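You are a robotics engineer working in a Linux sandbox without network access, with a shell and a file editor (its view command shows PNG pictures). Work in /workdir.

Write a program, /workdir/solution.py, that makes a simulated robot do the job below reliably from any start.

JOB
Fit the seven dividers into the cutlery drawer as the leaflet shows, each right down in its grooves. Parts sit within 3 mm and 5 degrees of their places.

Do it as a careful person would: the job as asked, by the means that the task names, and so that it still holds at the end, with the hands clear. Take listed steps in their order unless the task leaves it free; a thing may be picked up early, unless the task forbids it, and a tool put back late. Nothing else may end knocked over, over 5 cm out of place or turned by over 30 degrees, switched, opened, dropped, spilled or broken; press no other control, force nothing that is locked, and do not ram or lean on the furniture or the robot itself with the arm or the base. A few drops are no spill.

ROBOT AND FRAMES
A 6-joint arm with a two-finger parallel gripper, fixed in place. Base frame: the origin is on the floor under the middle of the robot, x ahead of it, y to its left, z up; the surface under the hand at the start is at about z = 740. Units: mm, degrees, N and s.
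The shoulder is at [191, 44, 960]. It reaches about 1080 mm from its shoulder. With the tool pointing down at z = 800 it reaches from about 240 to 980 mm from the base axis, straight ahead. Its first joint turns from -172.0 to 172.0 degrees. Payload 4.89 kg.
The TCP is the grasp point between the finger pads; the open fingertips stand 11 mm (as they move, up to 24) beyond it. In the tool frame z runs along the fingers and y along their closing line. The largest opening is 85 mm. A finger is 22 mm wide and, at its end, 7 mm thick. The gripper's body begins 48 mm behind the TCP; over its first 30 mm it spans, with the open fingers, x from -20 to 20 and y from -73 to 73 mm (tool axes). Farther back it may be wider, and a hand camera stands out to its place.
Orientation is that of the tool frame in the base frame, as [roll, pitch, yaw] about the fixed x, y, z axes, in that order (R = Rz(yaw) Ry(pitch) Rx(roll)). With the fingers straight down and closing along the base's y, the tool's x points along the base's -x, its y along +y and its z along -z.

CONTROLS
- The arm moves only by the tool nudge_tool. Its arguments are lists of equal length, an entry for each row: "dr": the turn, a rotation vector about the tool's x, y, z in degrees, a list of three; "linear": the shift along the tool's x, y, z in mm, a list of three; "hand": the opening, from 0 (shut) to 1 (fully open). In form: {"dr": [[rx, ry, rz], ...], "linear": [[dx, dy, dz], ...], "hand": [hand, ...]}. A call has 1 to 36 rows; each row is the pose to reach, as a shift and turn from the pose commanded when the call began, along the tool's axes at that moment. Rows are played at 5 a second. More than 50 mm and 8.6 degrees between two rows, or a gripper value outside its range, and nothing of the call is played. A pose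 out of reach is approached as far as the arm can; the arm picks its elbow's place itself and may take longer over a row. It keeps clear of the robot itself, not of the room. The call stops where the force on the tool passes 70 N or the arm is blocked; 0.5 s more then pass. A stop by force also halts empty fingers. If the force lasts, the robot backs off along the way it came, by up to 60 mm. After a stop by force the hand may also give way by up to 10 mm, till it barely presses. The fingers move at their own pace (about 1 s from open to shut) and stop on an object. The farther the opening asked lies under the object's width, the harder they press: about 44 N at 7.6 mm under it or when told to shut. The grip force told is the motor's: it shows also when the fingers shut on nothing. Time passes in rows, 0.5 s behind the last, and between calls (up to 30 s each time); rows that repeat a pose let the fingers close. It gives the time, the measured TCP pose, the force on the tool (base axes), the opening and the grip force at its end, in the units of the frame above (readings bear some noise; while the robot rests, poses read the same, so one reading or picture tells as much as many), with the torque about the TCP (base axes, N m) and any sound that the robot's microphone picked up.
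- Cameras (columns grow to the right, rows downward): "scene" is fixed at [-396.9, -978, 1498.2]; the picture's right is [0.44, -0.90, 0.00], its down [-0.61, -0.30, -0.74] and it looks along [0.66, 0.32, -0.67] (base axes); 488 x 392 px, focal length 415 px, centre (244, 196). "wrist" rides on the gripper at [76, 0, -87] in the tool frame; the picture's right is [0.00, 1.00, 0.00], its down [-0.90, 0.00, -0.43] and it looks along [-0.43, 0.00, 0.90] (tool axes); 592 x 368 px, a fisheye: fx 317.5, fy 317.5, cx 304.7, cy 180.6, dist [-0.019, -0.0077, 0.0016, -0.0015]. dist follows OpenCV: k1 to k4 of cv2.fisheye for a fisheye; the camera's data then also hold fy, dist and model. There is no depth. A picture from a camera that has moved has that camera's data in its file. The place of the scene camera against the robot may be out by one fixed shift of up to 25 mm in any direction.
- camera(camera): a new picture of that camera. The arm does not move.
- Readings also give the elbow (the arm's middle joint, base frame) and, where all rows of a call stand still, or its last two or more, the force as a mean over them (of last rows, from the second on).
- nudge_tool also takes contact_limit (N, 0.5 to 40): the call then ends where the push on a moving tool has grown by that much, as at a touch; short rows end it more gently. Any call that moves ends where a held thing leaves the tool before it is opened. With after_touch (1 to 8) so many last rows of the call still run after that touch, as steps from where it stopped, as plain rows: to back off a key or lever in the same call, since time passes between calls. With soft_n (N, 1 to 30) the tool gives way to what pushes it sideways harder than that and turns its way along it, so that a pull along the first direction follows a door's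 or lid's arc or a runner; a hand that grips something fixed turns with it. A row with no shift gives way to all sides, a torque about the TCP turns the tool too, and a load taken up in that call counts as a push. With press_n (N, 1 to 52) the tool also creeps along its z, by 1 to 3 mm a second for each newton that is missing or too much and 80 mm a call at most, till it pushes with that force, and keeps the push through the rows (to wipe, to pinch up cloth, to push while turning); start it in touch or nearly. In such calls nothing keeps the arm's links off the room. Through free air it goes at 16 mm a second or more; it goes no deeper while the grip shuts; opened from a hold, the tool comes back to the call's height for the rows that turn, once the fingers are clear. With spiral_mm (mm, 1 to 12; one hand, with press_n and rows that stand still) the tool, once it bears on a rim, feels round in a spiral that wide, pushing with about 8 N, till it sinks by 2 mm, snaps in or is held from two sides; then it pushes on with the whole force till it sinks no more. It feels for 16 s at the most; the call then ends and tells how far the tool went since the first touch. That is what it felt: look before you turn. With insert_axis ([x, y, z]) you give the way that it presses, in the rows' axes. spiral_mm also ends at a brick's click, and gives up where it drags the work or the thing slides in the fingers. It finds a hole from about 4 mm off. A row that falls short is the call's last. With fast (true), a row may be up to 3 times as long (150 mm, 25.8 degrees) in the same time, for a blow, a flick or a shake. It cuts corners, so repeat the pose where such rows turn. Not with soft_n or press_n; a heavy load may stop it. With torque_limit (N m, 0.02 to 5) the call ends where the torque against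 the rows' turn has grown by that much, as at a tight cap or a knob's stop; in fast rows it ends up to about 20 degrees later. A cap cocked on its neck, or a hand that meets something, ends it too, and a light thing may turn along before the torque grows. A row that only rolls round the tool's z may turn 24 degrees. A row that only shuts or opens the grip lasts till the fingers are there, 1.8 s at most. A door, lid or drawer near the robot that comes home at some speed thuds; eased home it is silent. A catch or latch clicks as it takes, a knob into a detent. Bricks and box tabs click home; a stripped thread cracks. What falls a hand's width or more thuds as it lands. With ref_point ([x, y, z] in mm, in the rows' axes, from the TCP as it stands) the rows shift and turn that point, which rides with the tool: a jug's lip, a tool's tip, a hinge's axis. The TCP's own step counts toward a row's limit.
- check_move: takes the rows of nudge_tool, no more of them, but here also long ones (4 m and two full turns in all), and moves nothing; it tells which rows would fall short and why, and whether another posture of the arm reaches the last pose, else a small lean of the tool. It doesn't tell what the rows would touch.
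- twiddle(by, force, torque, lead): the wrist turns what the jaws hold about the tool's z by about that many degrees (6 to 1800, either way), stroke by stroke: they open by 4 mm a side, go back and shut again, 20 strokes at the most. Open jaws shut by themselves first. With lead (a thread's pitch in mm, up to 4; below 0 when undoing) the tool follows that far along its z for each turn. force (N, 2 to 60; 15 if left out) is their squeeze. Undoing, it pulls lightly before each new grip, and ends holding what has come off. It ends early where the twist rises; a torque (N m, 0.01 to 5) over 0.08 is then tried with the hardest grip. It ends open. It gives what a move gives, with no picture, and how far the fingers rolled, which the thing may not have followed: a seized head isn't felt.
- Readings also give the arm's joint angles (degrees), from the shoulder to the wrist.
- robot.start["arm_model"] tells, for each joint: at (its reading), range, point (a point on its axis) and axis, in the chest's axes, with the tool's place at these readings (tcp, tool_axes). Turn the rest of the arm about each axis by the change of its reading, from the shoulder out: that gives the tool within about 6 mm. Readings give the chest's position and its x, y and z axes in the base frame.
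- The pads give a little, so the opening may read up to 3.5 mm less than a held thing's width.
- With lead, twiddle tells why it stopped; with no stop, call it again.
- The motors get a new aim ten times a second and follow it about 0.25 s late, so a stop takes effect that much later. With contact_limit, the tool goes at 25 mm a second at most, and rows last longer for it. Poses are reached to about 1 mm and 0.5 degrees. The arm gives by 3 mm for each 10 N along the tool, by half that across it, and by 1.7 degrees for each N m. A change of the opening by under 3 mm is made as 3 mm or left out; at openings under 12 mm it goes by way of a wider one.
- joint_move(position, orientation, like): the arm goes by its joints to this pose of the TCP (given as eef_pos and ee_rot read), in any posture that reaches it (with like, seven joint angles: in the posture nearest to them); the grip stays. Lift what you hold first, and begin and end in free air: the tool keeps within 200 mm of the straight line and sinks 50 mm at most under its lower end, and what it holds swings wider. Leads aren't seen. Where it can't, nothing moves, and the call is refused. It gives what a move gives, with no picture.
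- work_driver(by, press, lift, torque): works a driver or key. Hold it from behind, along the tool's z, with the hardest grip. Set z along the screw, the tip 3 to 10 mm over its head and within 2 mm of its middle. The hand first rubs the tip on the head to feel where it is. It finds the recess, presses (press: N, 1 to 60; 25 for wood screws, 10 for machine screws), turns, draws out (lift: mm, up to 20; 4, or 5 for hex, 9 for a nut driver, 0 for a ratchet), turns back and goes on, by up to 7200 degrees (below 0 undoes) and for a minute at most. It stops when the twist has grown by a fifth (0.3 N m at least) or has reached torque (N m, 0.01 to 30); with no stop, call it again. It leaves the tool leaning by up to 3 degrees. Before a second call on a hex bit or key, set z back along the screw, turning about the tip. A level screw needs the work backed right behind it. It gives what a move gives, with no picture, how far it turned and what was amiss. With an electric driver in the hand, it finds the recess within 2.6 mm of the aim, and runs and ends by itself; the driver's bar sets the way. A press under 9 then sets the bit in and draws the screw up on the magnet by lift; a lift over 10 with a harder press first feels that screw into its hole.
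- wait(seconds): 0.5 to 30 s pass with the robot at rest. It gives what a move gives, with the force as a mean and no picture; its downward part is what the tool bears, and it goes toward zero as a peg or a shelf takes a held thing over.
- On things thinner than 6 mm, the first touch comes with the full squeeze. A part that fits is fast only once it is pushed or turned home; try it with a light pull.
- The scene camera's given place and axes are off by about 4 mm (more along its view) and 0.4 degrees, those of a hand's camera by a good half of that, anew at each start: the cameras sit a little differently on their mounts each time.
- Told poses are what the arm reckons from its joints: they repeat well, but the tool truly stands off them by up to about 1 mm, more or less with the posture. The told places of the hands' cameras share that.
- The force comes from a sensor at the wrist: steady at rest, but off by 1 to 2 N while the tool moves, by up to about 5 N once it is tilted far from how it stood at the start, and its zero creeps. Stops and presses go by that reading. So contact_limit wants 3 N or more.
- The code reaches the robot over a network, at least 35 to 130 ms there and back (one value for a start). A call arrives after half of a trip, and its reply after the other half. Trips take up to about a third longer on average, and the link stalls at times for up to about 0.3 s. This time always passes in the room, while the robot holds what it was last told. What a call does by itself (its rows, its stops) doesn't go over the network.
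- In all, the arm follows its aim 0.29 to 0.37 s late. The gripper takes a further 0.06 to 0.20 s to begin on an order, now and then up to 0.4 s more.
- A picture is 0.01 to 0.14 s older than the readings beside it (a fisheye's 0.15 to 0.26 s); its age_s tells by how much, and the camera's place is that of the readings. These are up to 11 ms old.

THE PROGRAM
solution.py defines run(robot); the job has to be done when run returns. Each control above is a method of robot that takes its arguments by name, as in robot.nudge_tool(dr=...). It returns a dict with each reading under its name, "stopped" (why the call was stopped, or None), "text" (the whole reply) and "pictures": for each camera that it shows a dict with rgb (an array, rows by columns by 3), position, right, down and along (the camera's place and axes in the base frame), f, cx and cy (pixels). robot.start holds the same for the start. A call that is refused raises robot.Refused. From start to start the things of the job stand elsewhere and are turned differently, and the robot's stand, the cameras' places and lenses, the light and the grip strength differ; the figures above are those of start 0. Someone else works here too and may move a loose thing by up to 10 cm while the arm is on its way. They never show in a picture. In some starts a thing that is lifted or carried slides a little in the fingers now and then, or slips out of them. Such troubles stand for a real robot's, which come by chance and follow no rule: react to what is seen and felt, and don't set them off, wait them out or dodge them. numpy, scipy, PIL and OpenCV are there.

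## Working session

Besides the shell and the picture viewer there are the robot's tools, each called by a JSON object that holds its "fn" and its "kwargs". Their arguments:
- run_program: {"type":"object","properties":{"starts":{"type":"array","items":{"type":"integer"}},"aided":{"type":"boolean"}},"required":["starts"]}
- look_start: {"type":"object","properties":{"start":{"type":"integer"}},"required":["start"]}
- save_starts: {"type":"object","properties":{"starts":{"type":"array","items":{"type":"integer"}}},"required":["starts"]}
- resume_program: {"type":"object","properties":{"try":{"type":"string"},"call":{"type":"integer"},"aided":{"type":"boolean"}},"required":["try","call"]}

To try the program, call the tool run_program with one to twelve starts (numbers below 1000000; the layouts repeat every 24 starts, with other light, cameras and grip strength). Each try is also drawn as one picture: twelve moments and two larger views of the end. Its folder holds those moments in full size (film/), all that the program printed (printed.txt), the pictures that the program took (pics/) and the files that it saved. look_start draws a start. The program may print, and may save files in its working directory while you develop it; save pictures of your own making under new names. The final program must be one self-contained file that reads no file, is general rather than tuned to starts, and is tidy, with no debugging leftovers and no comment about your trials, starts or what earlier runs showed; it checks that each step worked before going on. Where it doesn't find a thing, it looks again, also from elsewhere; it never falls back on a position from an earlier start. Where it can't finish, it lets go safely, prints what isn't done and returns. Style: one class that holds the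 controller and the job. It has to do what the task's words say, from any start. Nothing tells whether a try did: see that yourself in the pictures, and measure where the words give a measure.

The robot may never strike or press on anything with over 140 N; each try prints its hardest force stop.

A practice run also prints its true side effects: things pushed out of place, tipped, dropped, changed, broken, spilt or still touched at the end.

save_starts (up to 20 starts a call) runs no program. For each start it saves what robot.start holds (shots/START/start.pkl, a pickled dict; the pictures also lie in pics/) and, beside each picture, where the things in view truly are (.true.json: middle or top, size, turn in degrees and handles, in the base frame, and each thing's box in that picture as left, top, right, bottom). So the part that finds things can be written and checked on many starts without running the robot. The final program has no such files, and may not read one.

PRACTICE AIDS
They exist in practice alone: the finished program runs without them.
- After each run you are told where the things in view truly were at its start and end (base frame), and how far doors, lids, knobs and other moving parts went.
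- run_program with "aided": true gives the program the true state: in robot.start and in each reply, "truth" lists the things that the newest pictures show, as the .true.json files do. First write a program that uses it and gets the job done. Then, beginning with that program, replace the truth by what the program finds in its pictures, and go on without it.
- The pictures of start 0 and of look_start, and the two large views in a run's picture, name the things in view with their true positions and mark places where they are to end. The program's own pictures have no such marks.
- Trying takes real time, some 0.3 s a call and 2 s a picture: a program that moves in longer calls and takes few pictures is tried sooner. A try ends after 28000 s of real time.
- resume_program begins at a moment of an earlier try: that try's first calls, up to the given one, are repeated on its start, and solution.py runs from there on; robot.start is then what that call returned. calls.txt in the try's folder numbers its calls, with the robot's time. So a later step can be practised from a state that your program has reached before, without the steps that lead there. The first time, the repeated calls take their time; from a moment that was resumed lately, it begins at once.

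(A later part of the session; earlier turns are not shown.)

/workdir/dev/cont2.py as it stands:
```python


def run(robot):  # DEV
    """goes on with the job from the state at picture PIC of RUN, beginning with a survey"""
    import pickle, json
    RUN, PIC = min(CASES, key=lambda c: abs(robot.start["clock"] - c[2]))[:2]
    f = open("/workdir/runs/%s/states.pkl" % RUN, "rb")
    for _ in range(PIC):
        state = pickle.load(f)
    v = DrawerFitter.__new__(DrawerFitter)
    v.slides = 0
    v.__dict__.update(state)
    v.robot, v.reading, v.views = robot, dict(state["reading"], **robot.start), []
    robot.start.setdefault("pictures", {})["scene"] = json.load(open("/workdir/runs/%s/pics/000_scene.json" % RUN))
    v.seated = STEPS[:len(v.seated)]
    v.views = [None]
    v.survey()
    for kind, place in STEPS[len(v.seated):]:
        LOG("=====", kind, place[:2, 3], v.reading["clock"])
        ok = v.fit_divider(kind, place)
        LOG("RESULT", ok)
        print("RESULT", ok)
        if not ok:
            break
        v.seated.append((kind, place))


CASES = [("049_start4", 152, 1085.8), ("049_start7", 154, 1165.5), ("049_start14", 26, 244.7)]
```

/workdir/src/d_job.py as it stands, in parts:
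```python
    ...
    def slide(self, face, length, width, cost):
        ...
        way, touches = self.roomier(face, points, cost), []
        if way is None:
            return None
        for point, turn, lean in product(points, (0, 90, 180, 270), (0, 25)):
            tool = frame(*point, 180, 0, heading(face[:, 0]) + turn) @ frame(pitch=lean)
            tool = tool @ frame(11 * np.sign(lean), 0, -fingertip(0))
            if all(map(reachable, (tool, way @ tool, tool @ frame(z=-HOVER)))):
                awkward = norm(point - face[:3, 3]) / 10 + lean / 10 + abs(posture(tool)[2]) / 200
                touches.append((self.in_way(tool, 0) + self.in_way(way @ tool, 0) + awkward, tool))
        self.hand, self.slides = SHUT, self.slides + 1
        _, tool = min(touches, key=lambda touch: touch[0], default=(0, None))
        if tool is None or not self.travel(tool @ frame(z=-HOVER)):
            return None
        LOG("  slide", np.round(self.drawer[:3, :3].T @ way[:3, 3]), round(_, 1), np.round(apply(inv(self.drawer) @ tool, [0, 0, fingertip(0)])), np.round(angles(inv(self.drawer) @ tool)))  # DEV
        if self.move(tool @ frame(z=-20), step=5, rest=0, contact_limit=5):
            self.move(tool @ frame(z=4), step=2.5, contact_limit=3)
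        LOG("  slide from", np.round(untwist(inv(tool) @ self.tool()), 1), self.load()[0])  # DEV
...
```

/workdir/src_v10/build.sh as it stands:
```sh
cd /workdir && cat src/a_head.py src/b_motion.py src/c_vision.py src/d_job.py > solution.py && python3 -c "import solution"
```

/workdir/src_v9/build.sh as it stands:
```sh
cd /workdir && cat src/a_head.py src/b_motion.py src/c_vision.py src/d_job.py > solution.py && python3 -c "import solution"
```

```bash
cd /workdir
for r in 050 051 052; do python3 dev/rec4.py $r | cut -c1-600; done; grep -E "face grips|pinch|ways|slide|set down|RECOVER|located|TAKE" runs/051_start7/log.txt | cut -c1-230 | head -40; echo; grep -E "pinch|ways|slide|set down|RECOVER|TAKE" runs/052_start14/log.txt | cut -c1-200 | head
```

```text
start4:
  short R(211,-69,33) @-30/-54 d11G6 set @-0/0 IN
start7:
  short R(-185,70,55) @-74/70 R(-261,67,21) @0/-0 takefail slide(-50,4)>(49.7,0.8,3.5) R(-269,68,7) @-81/-1 d6G69 set @-90/0 d14G46 set @-0/0 IN
  short R(-172,63,78) @-12/90 d-18 d-14 d-12 R(-173,61,78) @-24/-90 d-18 d-14 d-11 R(-186,73,44) @-76/-68 R(-171,62,80) @-6/-87 d-15 d-13 d-12 d-32 slide(-0,4)>(-0.2,-0.4,-17.9) @-25/89 d-18 d-14 d-12 R(-183,69,54) @-78/58 R(-186,70,53) @0/-90 d-18 d-14 d-12
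start14:
  long R(214,-11,23) @0/0 takefail slide(30,1)>(0.5,-29.6,-3.7) R(214,-11,23) @0/0 takefail slide(50,1)>(-0.6,-49.1,-4.4) R(214,-11,23) @1/0 takefail slide(2,-70)>(3.2,-0.2,-5.4) R(213,7,23) @180/-0 R(214,-11,23) @1/0 takefail slide(30,1)>(0.2,-29.8,-3.5) R(214,-10,23) @0/0 takefail slide(50,1)>(0.8,-49.8,-3.4)
RECOVER short 0.5 [ 444. -393.  795.] [-185.   70.   55.]
  located short 0.24 [[0.5, 0.66], [0.5, 0.68], [0.5, 0.68], [0.5, 0.68]] [ 442.8 -386.4  808. ] [-74.1  69.9  61.7] coarse [ 438. -396.  818.] [  90.  -67. -127.]
RECOVER short 0.5 [ 495. -336.  761.] [-261.   67.   21.]
  located short 0.33 [[0.95, 0.96], [0.95, 0.96], [0.95, 0.96], [0.95, 0.96]] [ 496.5 -336.4  762.7] [  0.4  -0.2 130.5] coarse [ 495. -334.  764.] [  3.  -0. 131.]
TAKE FAILED False False 39
  ways [7]
  slide [-50.   4.   0.] 2.0 [-261.   84.   46.] [-180.   -0.  175.]
  slide from [0.  0.6 1.2 0.5 0.4 0.2] [-0.6  0.2  0.3]
  slide to [49.7  0.8  3.5  0.5  0.4  0.2] [-0.32  0.71 -0.11]
RECOVER short 0.61 [ 501. -332.  747.] [-269.   68.    7.]
  located short 0.65 [[0.87, 0.92], [0.87, 0.92], [0.87, 0.92], [0.87, 0.92]] [ 502.7 -331.5  746. ] [-81.4  -0.7 -48.8] coarse [ 503. -331.  745.] [107.   1. -47.]
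  pinches [6.3]
  pinch depth 6.1 [-0.4  1.4  0.8]
  pinched 69.2 77 4.7 [-0.92  1.17  2.77]
  set down True [-0.7  0.1  0.1 -0.3  0.2 -0.3] 69.2
  located short 0.56 [[0.93, 0.74], [0.93, 0.75], [0.93, 0.75], [0.93, 0.75]] [ 360.7 -274.5  837.6] [-89.6   0.  135.2] coarse [ 361. -274.  838.] [ 86.   0. -45.]
  pinches [1.]
  pinch depth 13.9 [-0.83  0.18 -0.15]
  pinched 45.5 54 13.8 [-0.83  0.27 -0.06]
  set down True [-0.1  0.2 -0.2 -0.  -0.3 -0.2] 45.5
  located short 0.43 [[0.95, 0.87], [0.95, 0.87], [0.95, 0.87], [0.95, 0.87]] [ 329.1 -241.9  857.9] [-1.000e-01  2.000e-01  1.346e+02] coarse [ 329. -241.  858.] [ -0.  -0. 136.]
RECOVER short 0.47 [ 428. -396.  818.] [-172.   63.   78.]
  located short 0.25 [[0.84, 0.82], [0.84, 0.82], [0.84, 0.82], [0.84, 0.82]] [ 441.9 -391.9  786.2] [-12.5  89.8 120.1] coarse [ 440. -393.  803.] [ 92. -84.  44.]
  face grips [((0, 60), np.float64(11.9)), ((0, 75), np.float64(13.6)), ((0, 90), np.float64(16.5)), ((180, 90), np.float64(17.4))]
  pinches []
  pinch depth -18.1 [-1.   0.8  0.3]
  pinch depth -14.1 [-0.6  0.1  0.3]
  pinch depth -11.9 [-0.9  0.4  0.9]
  pinches []
  pinches []
  ways []
RECOVER short 0.36 [ 429. -394.  818.] [-173.   61.   78.]
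  located short 0.27 [[0.81, 0.76], [0.81, 0.76], [0.81, 0.76], [0.81, 0.76]] [ 441.7 -391.9  786.7] [-23.8 -89.9 156.4] coarse [ 441. -394.  803.] [-91. -88.  46.]
  face grips [((180, 60), np.float64(11.0)), ((180, 75), np.float64(13.6)), ((180, 90), np.float64(16.5)), ((0, 90), np.float64(17.4))]
  pinches []
  pinch depth -18.0 [-1.2  1.2  0.9]
  pinch depth -13.6 [-0.8  0.6  1.3]
  pinch depth -11.2 [-0.6  0.3  0.7]
  pinches []
  pinches []

RECOVER long 0.43 [  45. -722.  763.] [214. -11.  23.]
TAKE FAILED False False 9
  ways [0 9 0]
  slide [30.  1.  0.] 0.3 [213. -12.  45.] [-180.    0.  -89.]
  slide from [ 0.2 -0.4 -5.7  0.2  0.3 -0.2] [-1.6 -0.7 -0.8]
  slide to [  0.5 -29.6  -3.7   0.2   0.3  -0.2] [-0.69  0.2  -0.51]
RECOVER long 0.43 [  44. -723.  763.] [214. -11.  23.]
TAKE FAILED False False 8
  ways [0 8 0]
  slide [50.  1.  0.] 0.3 [213. -13.  46.] [-180.   -0.  -89.]
```

```bash
cd /workdir && sed -i 's/touches.append((self.in_way(tool, 0) + self.in_way(way @ tool, 0) + awkward, tool))/touches.append((self.in_way(tool, 8) + self.in_way(way @ tool, 8) + awkward, tool))/' src/d_job.py && sh src/build.sh && cat dev/cont2.py >> solution.py && python3 -c "import solution"
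```

```text
(no output)
```

{"fn": "resume_program", "kwargs": {"try": "049_start14", "call": 113, "aided": true}}

```text
start 14: the program ran to its end; ended at 1647 s after 600 calls; force stops 0; side effects: none; picture: runs/053_start14/film.png
truly, at the start (base frame, mm): cutlery drawer middle [238.0, -582.0, 787.0], turned -141.0 degrees; long divider middle [90.0, -834.0, 769.0], turned -48.0 degrees; long divider middle [54.0, -866.0, 769.0], turned -48.0 degrees; cross divider middle [-108.0, -864.0, 769.0], turned -168.0 degrees; short divider middle [535.0, -325.0, 769.0], turned -158.0 degrees; short divider middle [576.0, -427.0, 769.0], turned -158.0 degrees; short divider middle [485.0, -345.0, 769.0], turned -158.0 degrees; short divider middle [526.0, -447.0, 769.0], turned -158.0 degrees; divider rack middle [530.0, -386.0, 749.0], turned -158.0 degrees
truly, at the end (base frame, mm): cutlery drawer middle [237.0, -581.0, 787.0], turned -142.0 degrees; long divider middle [240.0, -626.0, 775.0], turned -142.0 degrees; long divider middle [194.0, -568.0, 775.0], turned -142.0 degrees; cross divider middle [161.0, -641.0, 775.0], turned -142.0 degrees; short divider middle [364.0, -574.0, 775.0], turned -142.0 degrees; short divider middle [273.0, -459.0, 775.0], turned -141.0 degrees; short divider middle [270.0, -649.0, 775.0], turned -142.0 degrees; short divider middle [272.0, -554.0, 775.0], turned -142.0 degrees; divider rack middle [531.0, -385.0, 749.0], turned -158.0 degrees
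RESULT True
RESULT True
RESULT True
RESULT True
RESULT True
RESULT True
```

```bash
cd /workdir && cp -r src src_v11 && sh src/final.sh && wc -l solution.py && awk 'length>120' solution.py | wc -l && grep -n "DEV" solution.py | head; cat src/final.sh; python3 -m pyflakes solution.py 2>&1 | head
```

```text
1166 solution.py
0
cd /workdir && sh src/build.sh && python3 - <<'P'
lines = [l for l in open("solution.py").read().split("\n") if not l.endswith("# DEV")]
open("solution.py", "w").write("\n".join(lines).rstrip() + "\n")
P
python3.13: No module named pyflakes
```

```bash
cd /workdir && sleep 2; sed -n 1,420p solution.py
```

```text
"""Fits the seven dividers into the cutlery drawer, in the order and at the places that the leaflet shows.

Things are found by colour in pictures of the hand camera and then measured by fitting the edges of box models.
Above the drawer one picture gives both the grooves and the held divider; the last millimetre is felt by force.
Poses are 4 x 4 matrices in the base frame; units are mm, degrees and N.
"""
from itertools import product
from types import SimpleNamespace

import cv2
import numpy as np
from numpy.linalg import inv, norm
from scipy.ndimage import map_coordinates
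from scipy.spatial.transform import Rotation

# The drawer's frame lies on the table under the middle of its inside, with x away from the handle.
# A divider's frame lies in the middle of its lower edge, with x along it.
TABLE, FLOOR, RIM, PANEL, RACK, HEIGHT = 740.0, 12.0, 60.0, 95.0, 6.0, 46.0
LANE, SHORT_SLOTS, CROSS_SLOT = 36.67, (-130.0, -70.0, -10.0), 70.0
CARCASS = np.array([((-202, 202), (-117, 117), (0, FLOOR)), ((-220, -202), (-128, 128), (0, PANEL))]
                   + [((-202, 202), y, (FLOOR, RIM)) for y in ((-117, -108.5), (108.5, 117))]
                   + [(x, (-108.5, 108.5), (FLOOR, RIM)) for x in ((-202, -193.5), (193.5, 202))])

# The leaflet's steps: kind, x, y and turn in the drawer's frame.
LEAFLET = [("long", 0, LANE, 0), ("long", 0, -LANE, 0), ("cross", CROSS_SLOT, 0, 90),
           ("short", -130, 73.6, 90), ("short", -10, 73.6, 90), ("short", -70, 0, 90), ("short", -130, -73.6, 90)]

# The ways round that look different, and where along each divider the fingers have room, the best first.
WAYS = {"drawer": (0, 180), "long": (0, 180), "cross": (0,), "short": (0,)}
GRIP_POINTS = {"long": (10, 10, 25, -30, 40, -45, 95, -95), "cross": (70, -70, 80, -80), "short": (0,)}
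# How far each feels along and across itself for its grooves; feeling along would take a long one's other end out.
FEELING = {"long": (0, 1.3), "cross": (1, 1), "short": (1, 1)}

ARM_BASE = np.array([60.0, 0.0, 960.0])
OPEN, AJAR, SHUT = 1.0, 0.38, 0.0
ATTEMPTS, SLIDES = 7, 8
GRIP_HEIGHT, CARRY_HEIGHT, SURVEY_HEIGHT = HEIGHT - 3, 925.0, 1090.0
# This far above a fallen divider the hand clears the drawer's front; any lower it goes by touch.
HOVER = 115.0
# With this many edge points of other things in its way the hand has no room.
CRAMPED = 18

# How far a fit may expect each of a pose's six axes to be off.
AXES = ("x", "y", "z", "roll", "pitch", "yaw")
FIXED = (1e-6,) * 6
ON_TABLE = (5, 5, 1e-6, 1e-6, 1e-6, 3)
STANDING = (5, 5, 0.2, 1e-6, 1e-6, 3)
GRIPPED = (3, 1, 0.5, 0.02, 0.2, 0.02)
IN_HAND = (0.3, 0.5, 0.5, 0.02, 0.4, 0.02)
ASKEW = (0.3, 1, 0.5, 0.02, 0.4, 1)
IN_DRAWER = (1.5, 0.7, 4, 0.7, 1.5, 0.5)
FALLEN = (5, 5, 5, 8, 8, 8)
MOUNT = (3, 3, 3, 0.4, 0.4, 0.4)


def frame(x=0.0, y=0.0, z=0.0, roll=0.0, pitch=0.0, yaw=0.0):
    pose = np.eye(4)
    pose[:3, :3] = Rotation.from_euler("xyz", [roll, pitch, yaw], degrees=True).as_matrix()
    pose[:3, 3] = x, y, z
    return pose


def twist(step, pivot=(0, 0, 0)):
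    """The pose for a shift and a rotation vector about a point."""
    pose = np.eye(4)
    pose[:3, :3] = Rotation.from_rotvec(step[3:], degrees=True).as_matrix()
    pose[:3, 3] = step[:3] + pivot - pose[:3, :3] @ pivot
    return pose


def untwist(pose):
    return np.r_[pose[:3, 3], Rotation.from_matrix(pose[:3, :3]).as_rotvec(degrees=True)]


def span(half, count):
    return np.linspace(-half, half, count)


def apply(pose, points):
    return np.asarray(points) @ pose[:3, :3].T + pose[:3, 3]


def heading(vector):
    return np.degrees(np.arctan2(vector[1], vector[0]))


def wrap(angle):
    return (angle + 180) % 360 - 180


def angles(pose):
    return Rotation.from_matrix(pose[:3, :3]).as_euler("xyz", degrees=True)


def polar(pose):
    """A tool pose as distance and bearing from the arm's first axis, height, roll, pitch and yaw."""
    offset = pose[:3, 3] - ARM_BASE
    roll, pitch, yaw = angles(pose)
    return np.array([norm(offset[:2]), heading(offset), pose[2, 3], roll % 360, pitch, yaw])


def unpolar(radius, bearing, z, roll, pitch, yaw):
    x, y = ARM_BASE[:2] + radius * np.array([np.cos(np.radians(bearing)), np.sin(np.radians(bearing))])
    return frame(x, y, z, roll, pitch, yaw)


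def posture(pose):
    """For a tool pose: the arm's stretch, how far its elbow keeps from the mast beside it, its last joint,
    and how much the tool points back along the arm."""
    wrist = pose[:3, 3] - 242 * pose[:3, 2] - ARM_BASE
    first = heading(wrist) - np.degrees(np.arcsin(min(1, 133.6 / norm(wrist[:2]))))
    out, side, _ = frame(yaw=first)[:3, :3].T
    link = np.cross(pose[:3, 2], side)
    link /= norm(link)
    ahead, up = (wrist - 100 * link) @ out, (wrist - 100 * link)[2]
    stretch = np.hypot(ahead, up)
    bend = np.arccos(np.clip((425 ** 2 + stretch ** 2 - 392 ** 2) / (2 * 425 * stretch), -1, 1))
    lean = 90 - np.degrees(np.arctan2(up, ahead) + bend)
    last = heading([-link @ pose[:3, 0], link @ pose[:3, 1]])
    return stretch, first + 106 + 0.6 * max(0, lean - 30), last, -out @ pose[:3, 2]


def reachable(pose):
    stretch, room, last, _ = posture(pose)
    return 250 < stretch < 808 and room > 0 and abs(last) < 168


def within_reach(pose):
    """The pose itself, or a near one that the arm reaches."""
    for _ in range(80):
        if reachable(pose):
            break
        stretch, room, last, _ = posture(pose)
        pose = unpolar(*polar(pose) + [10 * (int(stretch <= 250) - int(stretch >= 808)), int(room <= 0), 0, 0, 0,
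                                       3 * np.sign(last) * (abs(last) >= 168)])
    return pose


def path(start, goal, step, turn=7.2):
    """Tool poses up to a goal, round the arm's base and the way round that the last joint allows."""
    change = polar(goal) - polar(start)
    twisting = change[1] - posture(goal)[2] + posture(start)[2]
    change[5] = twisting + wrap(change[5] - twisting)
    way = np.hypot(norm(change[[0, 2]]), np.radians(change[1]) * max(polar(goal)[0], polar(start)[0]))
    count = int(max(way / step, norm(change[3:]) / turn)) + 1
    return [unpolar(*polar(start) + change * (k + 1) / count) for k in range(count)]


def raised(pose, rise):
    return frame(z=rise) @ pose


def at_height(pose, z):
    return raised(pose, z - pose[2, 3])


def between(half, slots, width):
    """The stretches of -half..half that the slots leave standing."""
    cuts = [-half] + [slot + side * width / 2 for slot in slots for side in (-1, 1)] + [half]
    return list(zip(cuts[::2], cuts[1::2]))


def solid(boxes, length, thickness):
    """A union of boxes, each given by its three ranges, with points sampled along its outer edges."""
    boxes = np.sort(np.array(boxes, float), axis=2)
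    points, runs, outward = [], [], []
    for box, axis, sides in product(boxes, range(3), product((0, 1), repeat=2)):
        across = [k for k in range(3) if k != axis]
        count = int(max(np.ptp(box[axis]) / 4, np.clip(np.ptp(box[axis]) * 0.8, 3, 6)))
        edge, out = np.zeros((count, 3)), np.zeros((2, 3))
        edge[:, axis] = np.linspace(*box[axis], count + 2)[1:-1]
        edge[:, across] = box[across, sides]
        out[[0, 1], across] = 2 * np.array(sides) - 1
        beside = edge[:, None, None] + 0.1 * (np.array([[1, 1], [1, -1], [-1, 1]]) @ out)[:, None]
        edge = edge[~((beside > boxes[..., 0]) & (beside < boxes[..., 1])).all(3).any((1, 2))]
        points += list(edge)
        runs += [np.eye(3)[axis]] * len(edge)
        outward += [out.sum(0)] * len(edge)
    points, outward = np.array(points), np.array(outward)
    # Edges are rounded, so they show a little inside the box.
    return SimpleNamespace(boxes=boxes, points=points - 0.2 * outward, skin=points + 0.1 * outward,
                           runs=np.array(runs), length=length, thickness=thickness)


def drawer_shape():
    boxes = list(CARCASS)
    for side in (-1, 1):
        boxes += [(x, (105 * side, 108.5 * side), (FLOOR, RIM))
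                  for x in between(193.5, SHORT_SLOTS + (CROSS_SLOT,), 7.2)]
        boxes += [((190 * side, 193.5 * side), y, (FLOOR, RIM)) for y in between(105, (-LANE, LANE), 11.2)]
    return solid(boxes, 404, 234)


def long_shape():
    web = [((x - 3.6, x + 3.6), (-2, 2), (0, HEIGHT)) for x in SHORT_SLOTS]
    under_notch = [((CROSS_SLOT - 3.6, CROSS_SLOT + 3.6), (-5, 5), (0, HEIGHT / 2))]
    full = [(x, (-5, 5), (0, HEIGHT)) for x in between(192.5, SHORT_SLOTS + (CROSS_SLOT,), 7.2)]
    return solid(web + under_notch + full, 385, 10)


def cross_shape():
    legs = [(x, (-3, 3), (0, HEIGHT / 2)) for x in between(107, (-LANE, LANE), 11.2)]
    return solid(legs + [((-107, 107), (-3, 3), (HEIGHT / 2, HEIGHT))], 214, 6)


SHAPES = {"drawer": drawer_shape(), "long": long_shape(), "cross": cross_shape(),
          "short": solid([((-34.4, 34.4), (-3, 3), (0, HEIGHT))], 68.8, 6)}
STEPS = [(kind, frame(x, y, FLOOR, yaw=turn)) for kind, x, y, turn in LEAFLET]
HANDLE = solid([((-254, -220), (-60, 60), (53, 67))], 34, 120)
# The gripper's body and the camera on it, in the tool's frame.
HAND_BACK = np.array([((-42, 42), (-42, 42), (-200, -75)), ((20, 100), (-25, 25), (-130, -70))])


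def fingertip(width):
    """How far the fingertips stand beyond the TCP at an opening."""
    return 25.5 - 12 * (width / 85) ** 2


def gripper_boxes(width):
    """Boxes round the fingers and their links, in the tool's frame."""
    half, tip = width / 2, fingertip(width)
    boxes = []
    for side in (-1, 1):
        boxes += [((-13, 13), (side * (half - 0.5), side * (half + 10)), (tip - 42, tip)),
                  ((-17, 17), (side * (half + 1), side * (half + 19)), (tip - 60, tip - 20)),
                  ((-22, 22), (side * (half * 0.6 + 1), side * 76), (-60, tip - 46))]
    return np.sort(np.array(boxes, float), axis=2)


def hidden(points, eye, boxes):
    """Which of the points have one of the boxes between them and the eye."""
    way = (eye - points)[:, None, :, None]
    cuts = (boxes - points[:, None, :, None]) / np.where(abs(way) < 1e-9, 1e-9, way)
    enter, leave = cuts.min(3).max(2), cuts.max(3).min(2)
    return ((leave > enter) & (leave > 0) & (enter < 1)).any(1)


def camera_pose(picture):
    pose = frame(*picture["position"])
    pose[:3, :3] = Rotation.from_matrix(np.c_[picture["right"], picture["down"], picture["along"]]).as_matrix()
    return pose


def project(lens, points):
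    """Pixels of points given in the fisheye camera's frame."""
    radius = np.hypot(points[..., 0], points[..., 1]) + 1e-9
    angle = np.arctan2(radius, points[..., 2])
    bent = angle * np.polyval(list(lens["dist"])[::-1] + [1], np.minimum(angle, 1.3) ** 2)
    return points[..., :2] * (bent / radius)[..., None] * [lens["f"], lens["fy"]] + [lens["cx"], lens["cy"]]


def sample(image, pixels):
    return cv2.remap(image, pixels.astype(np.float32), None, cv2.INTER_LINEAR)


def edge_votes(image):
    """Eight pictures, one under the other, of how well an edge shows across each of eight directions."""
    column, row = np.meshgrid(*[np.arange(-4, 5)] * 2)
    votes = []
    for angle in np.arange(8) * np.pi / 8:
        across, along = np.cos(angle) * column + np.sin(angle) * row, np.cos(angle) * row - np.sin(angle) * column
        kernel = across * np.exp(-across ** 2 / 1.6 - along ** 2 / 6)
        change = (cv2.filter2D(image, -1, kernel / (kernel * across).sum()) ** 2).sum(2)
        vote = change / (change + 7 ** 2)
        votes.append(vote - cv2.blur(vote, (13, 13)))
    return np.vstack(votes)


def nearest_edges(image, pixels, normals, reach):
    """Offset and strength of the clearest change of colour near each point, along its normal."""
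    offsets = np.arange(-np.ceil(reach) - 2.25, np.ceil(reach) + 2.3, 0.5)
    line = pixels[:, None] + offsets[:, None] * normals[:, None]
    along = (normals[:, ::-1] * [1, -1])[:, None]
    colours = sum(cv2.remap(image, (line + k * along).astype(np.float32), None, cv2.INTER_CUBIC,
                            borderMode=cv2.BORDER_REPLICATE) for k in (-1, 0, 1)) / 3
    strength, offsets = norm(colours[:, 3:] - colours[:, :-3], axis=2), offsets[1:-4] + 0.75
    before, here, after = strength[:, :-2], strength[:, 1:-1], strength[:, 2:]
    peaks = here * ((here > before) & (here >= after))
    pick = np.arange(len(peaks)), np.argmax(peaks * np.exp(-(offsets / reach) ** 2), axis=1)
    fraction = 0.5 * (before - after)[pick] / np.minimum((before - 2 * here + after)[pick], -1e-6)
    return offsets[pick[1]] + 0.5 * np.clip(fraction, -1, 1), peaks[pick]


def best_bars(plan, cell, length, width, gap, count):
    """Column, row, turn and score of the rectangles that a plan fills best while it is empty round them."""
    size = len(plan)
    middle = (size - 1) / 2
    best, turns = np.full(plan.shape, -1.0, np.float32), np.zeros(plan.shape)

    def means(image, size, shifts):
        blurred = cv2.blur(image, tuple(max(1, 2 * round(side / cell / 2 - 0.5) + 1) for side in size))
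        return [np.roll(blurred, np.round(np.array(shift) / cell).astype(int), (1, 0)) for shift in shifts]

    for turn in np.arange(0, 180, 2.0):
        rotation = cv2.getRotationMatrix2D((middle, middle), turn, 1)
        turned = cv2.warpAffine(plan, rotation, (size, size))
        pieces = means(turned, (23, width), [(x, 0) for x in span(length / 2 - 12, round(length / 23))])
        sides = means(turned, (length, 6), [(0, y) for y in span(width / 2 + gap, 2)])
        ends = means(turned, (gap, width), [(x, 0) for x in span(length / 2 + 0.8 * gap, 2)])
        score = (np.min(pieces, 0) + np.mean(pieces, 0)) / 2 - 0.25 * sum(sides) - 0.6 * np.max(ends, 0)
        score = cv2.warpAffine(score, rotation, (size, size), flags=cv2.INTER_LINEAR | cv2.WARP_INVERSE_MAP)
        turns[score > best] = turn
        best = np.maximum(best, score)
    found = []
    for _ in range(count):
        row, column = np.unravel_index(np.argmax(best), best.shape)
        found.append((column, row, turns[row, column], best[row, column]))
        extent = (1.2 * length / cell, (width + 50) / cell)
        corners = cv2.boxPoints(((float(column), float(row)), extent, turns[row, column]))
        cv2.fillPoly(best, [corners.round().astype(np.int32)], -1)
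    return found


def best_plate(fill, cell, shape, radius):
    """Pose and score of the divider that a grid of cells fills best while it is empty round its edges.

    Its middle lies within a radius of the grid's.
    """
    half, random = shape.length / 2, np.random.default_rng(0)
    along = span(half - 4, int(half / 9) + 2)
    inside = list(product(along, span(shape.thickness / 2 - 1, 2), span(HEIGHT / 2 - 4, 3)))
    ring = [(x, 0, z) for x, z in [*product(along, span(HEIGHT / 2 + 7, 2)), *product(span(half + 7, 2), span(15, 3))]]
    weights = np.r_[np.ones(len(inside)) / len(inside), -0.5 * np.ones(len(ring)) / len(ring)]
    chance = fill.ravel().astype(float) ** 3 + 1e-12
    middles = np.unravel_index(random.choice(fill.size, 8000, p=chance / chance.sum()), fill.shape)
    tries = np.c_[cell * np.transpose(middles), random.uniform(-1, 1, (8000, 3)) * [90, 2500 / half, 180]]
    for spread in np.geomspace(12, 0.4, 30):
        turns = Rotation.from_euler("xyz", tries[:, 3:], degrees=True).as_matrix()
        points = turns @ np.transpose(inside + ring) + tries[:, :3, None]
        scores = map_coordinates(fill, points.transpose(1, 0, 2) / cell, order=1) @ weights
        scores *= norm(tries[:, :2] - cell * len(fill) / 2, axis=1) < radius
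        best = tries[np.argsort(-scores)[:100]]
        steps = random.normal(size=(1500, 6)) * spread * [1, 1, 1, 2, 70 / half, 70 / half]
        tries = np.r_[best, np.repeat(best, 15, 0) + steps * (random.random((1500, 6)) < 0.5)]
    return frame(*best[0]), scores.max()


class DrawerFitter:
    """Holds the controller and the job."""

    def __init__(self, robot):
        self.robot = robot
        self.reading = robot.start
        self.aim = self.tool()
        self.hand = OPEN
        self.told_mount = inv(self.aim) @ camera_pose(robot.start["pictures"]["wrist"])
        self.mount_error = np.eye(4)
        self.trims = 0
        self.cast = None
        self.wood = None
        self.drawer = None
        self.loose = []
        self.seated = []
        self.held = None
        self.surveys = 0
        self.slides = 0
        self.views = []

    # Moving

    def tool(self):
        return frame(*self.reading["eef_pos"], *self.reading["ee_rot"])

    def load(self):
        """The force and the torque on the tool."""
        return np.array([self.reading.get("mean force", self.reading["ft_force"]), self.reading["ft_torque"]])

    def play(self, poses, **options):
        """Runs the tool through the poses. Returns whether it came to the last one."""
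        for first in range(0, len(poses), 20):
            rows = np.round([untwist(inv(self.aim) @ pose) for pose in poses[first:first + 20]], 1)
            try:
                self.reading = self.robot.nudge_tool(dr=rows[:, 3:].tolist(), linear=rows[:, :3].tolist(),
                                                     hand=[self.hand] * len(rows), **options)
            except self.robot.Refused as refusal:
                print("A move was refused:", refusal)
                return False
            self.aim = self.aim @ twist(rows[-1])
            if self.reading["stopped"] or "out of reach" in self.reading["text"]:
                self.aim = self.tool()
                return False
        return True

    def take_bearings(self):
        """At rest in free air the tool stands within half a step of its aim; any more is an error in the aim kept."""
        off = untwist(frame(*-self.aim[:3, 3]) @ self.tool() @ inv(self.aim) @ frame(*self.aim[:3, 3]))
        half_steps = np.array([0.7, 0.7, 0.7, 0.32, 0.32, 0.32])
        self.aim = twist(off - np.clip(off, -half_steps, half_steps), self.aim[:3, 3]) @ self.aim

    def move(self, *goals, step=45, rest=3, **options):
        """Goes to each goal in turn."""
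        poses, start = [], self.aim
        for goal in goals:
            poses += path(start, goal, step)
            start = goal
        if len(poses) % 20 + rest > 20:
            return self.play(poses, **options) and self.play([start] * rest)
        return self.play(poses + [start] * rest, **options)

    def travel(self, goal):
        """Rises, goes across above everything low, and comes down on the goal."""
        height = max(goal[2, 3], self.aim[2, 3], CARRY_HEIGHT)
        start, end = (within_reach(at_height(pose, height)) for pose in (self.aim, goal))
        return self.move(start, *map(within_reach, path(start, end, 85, 22)), goal)

    def grip(self, opening):
        self.hand = opening
        self.play([self.aim] * 5)

    # Seeing

    def look(self):
        self.take_bearings()
        reply = self.robot.camera(camera="wrist")
        return self.view_from(reply["pictures"]["wrist"], self.reading["width"])

    def view_from(self, picture, width):
        told = camera_pose(picture)
        image = picture["rgb"].astype(np.float32)
        logs = np.log(cv2.GaussianBlur(image, (0, 0), 0.7) + 3)
```

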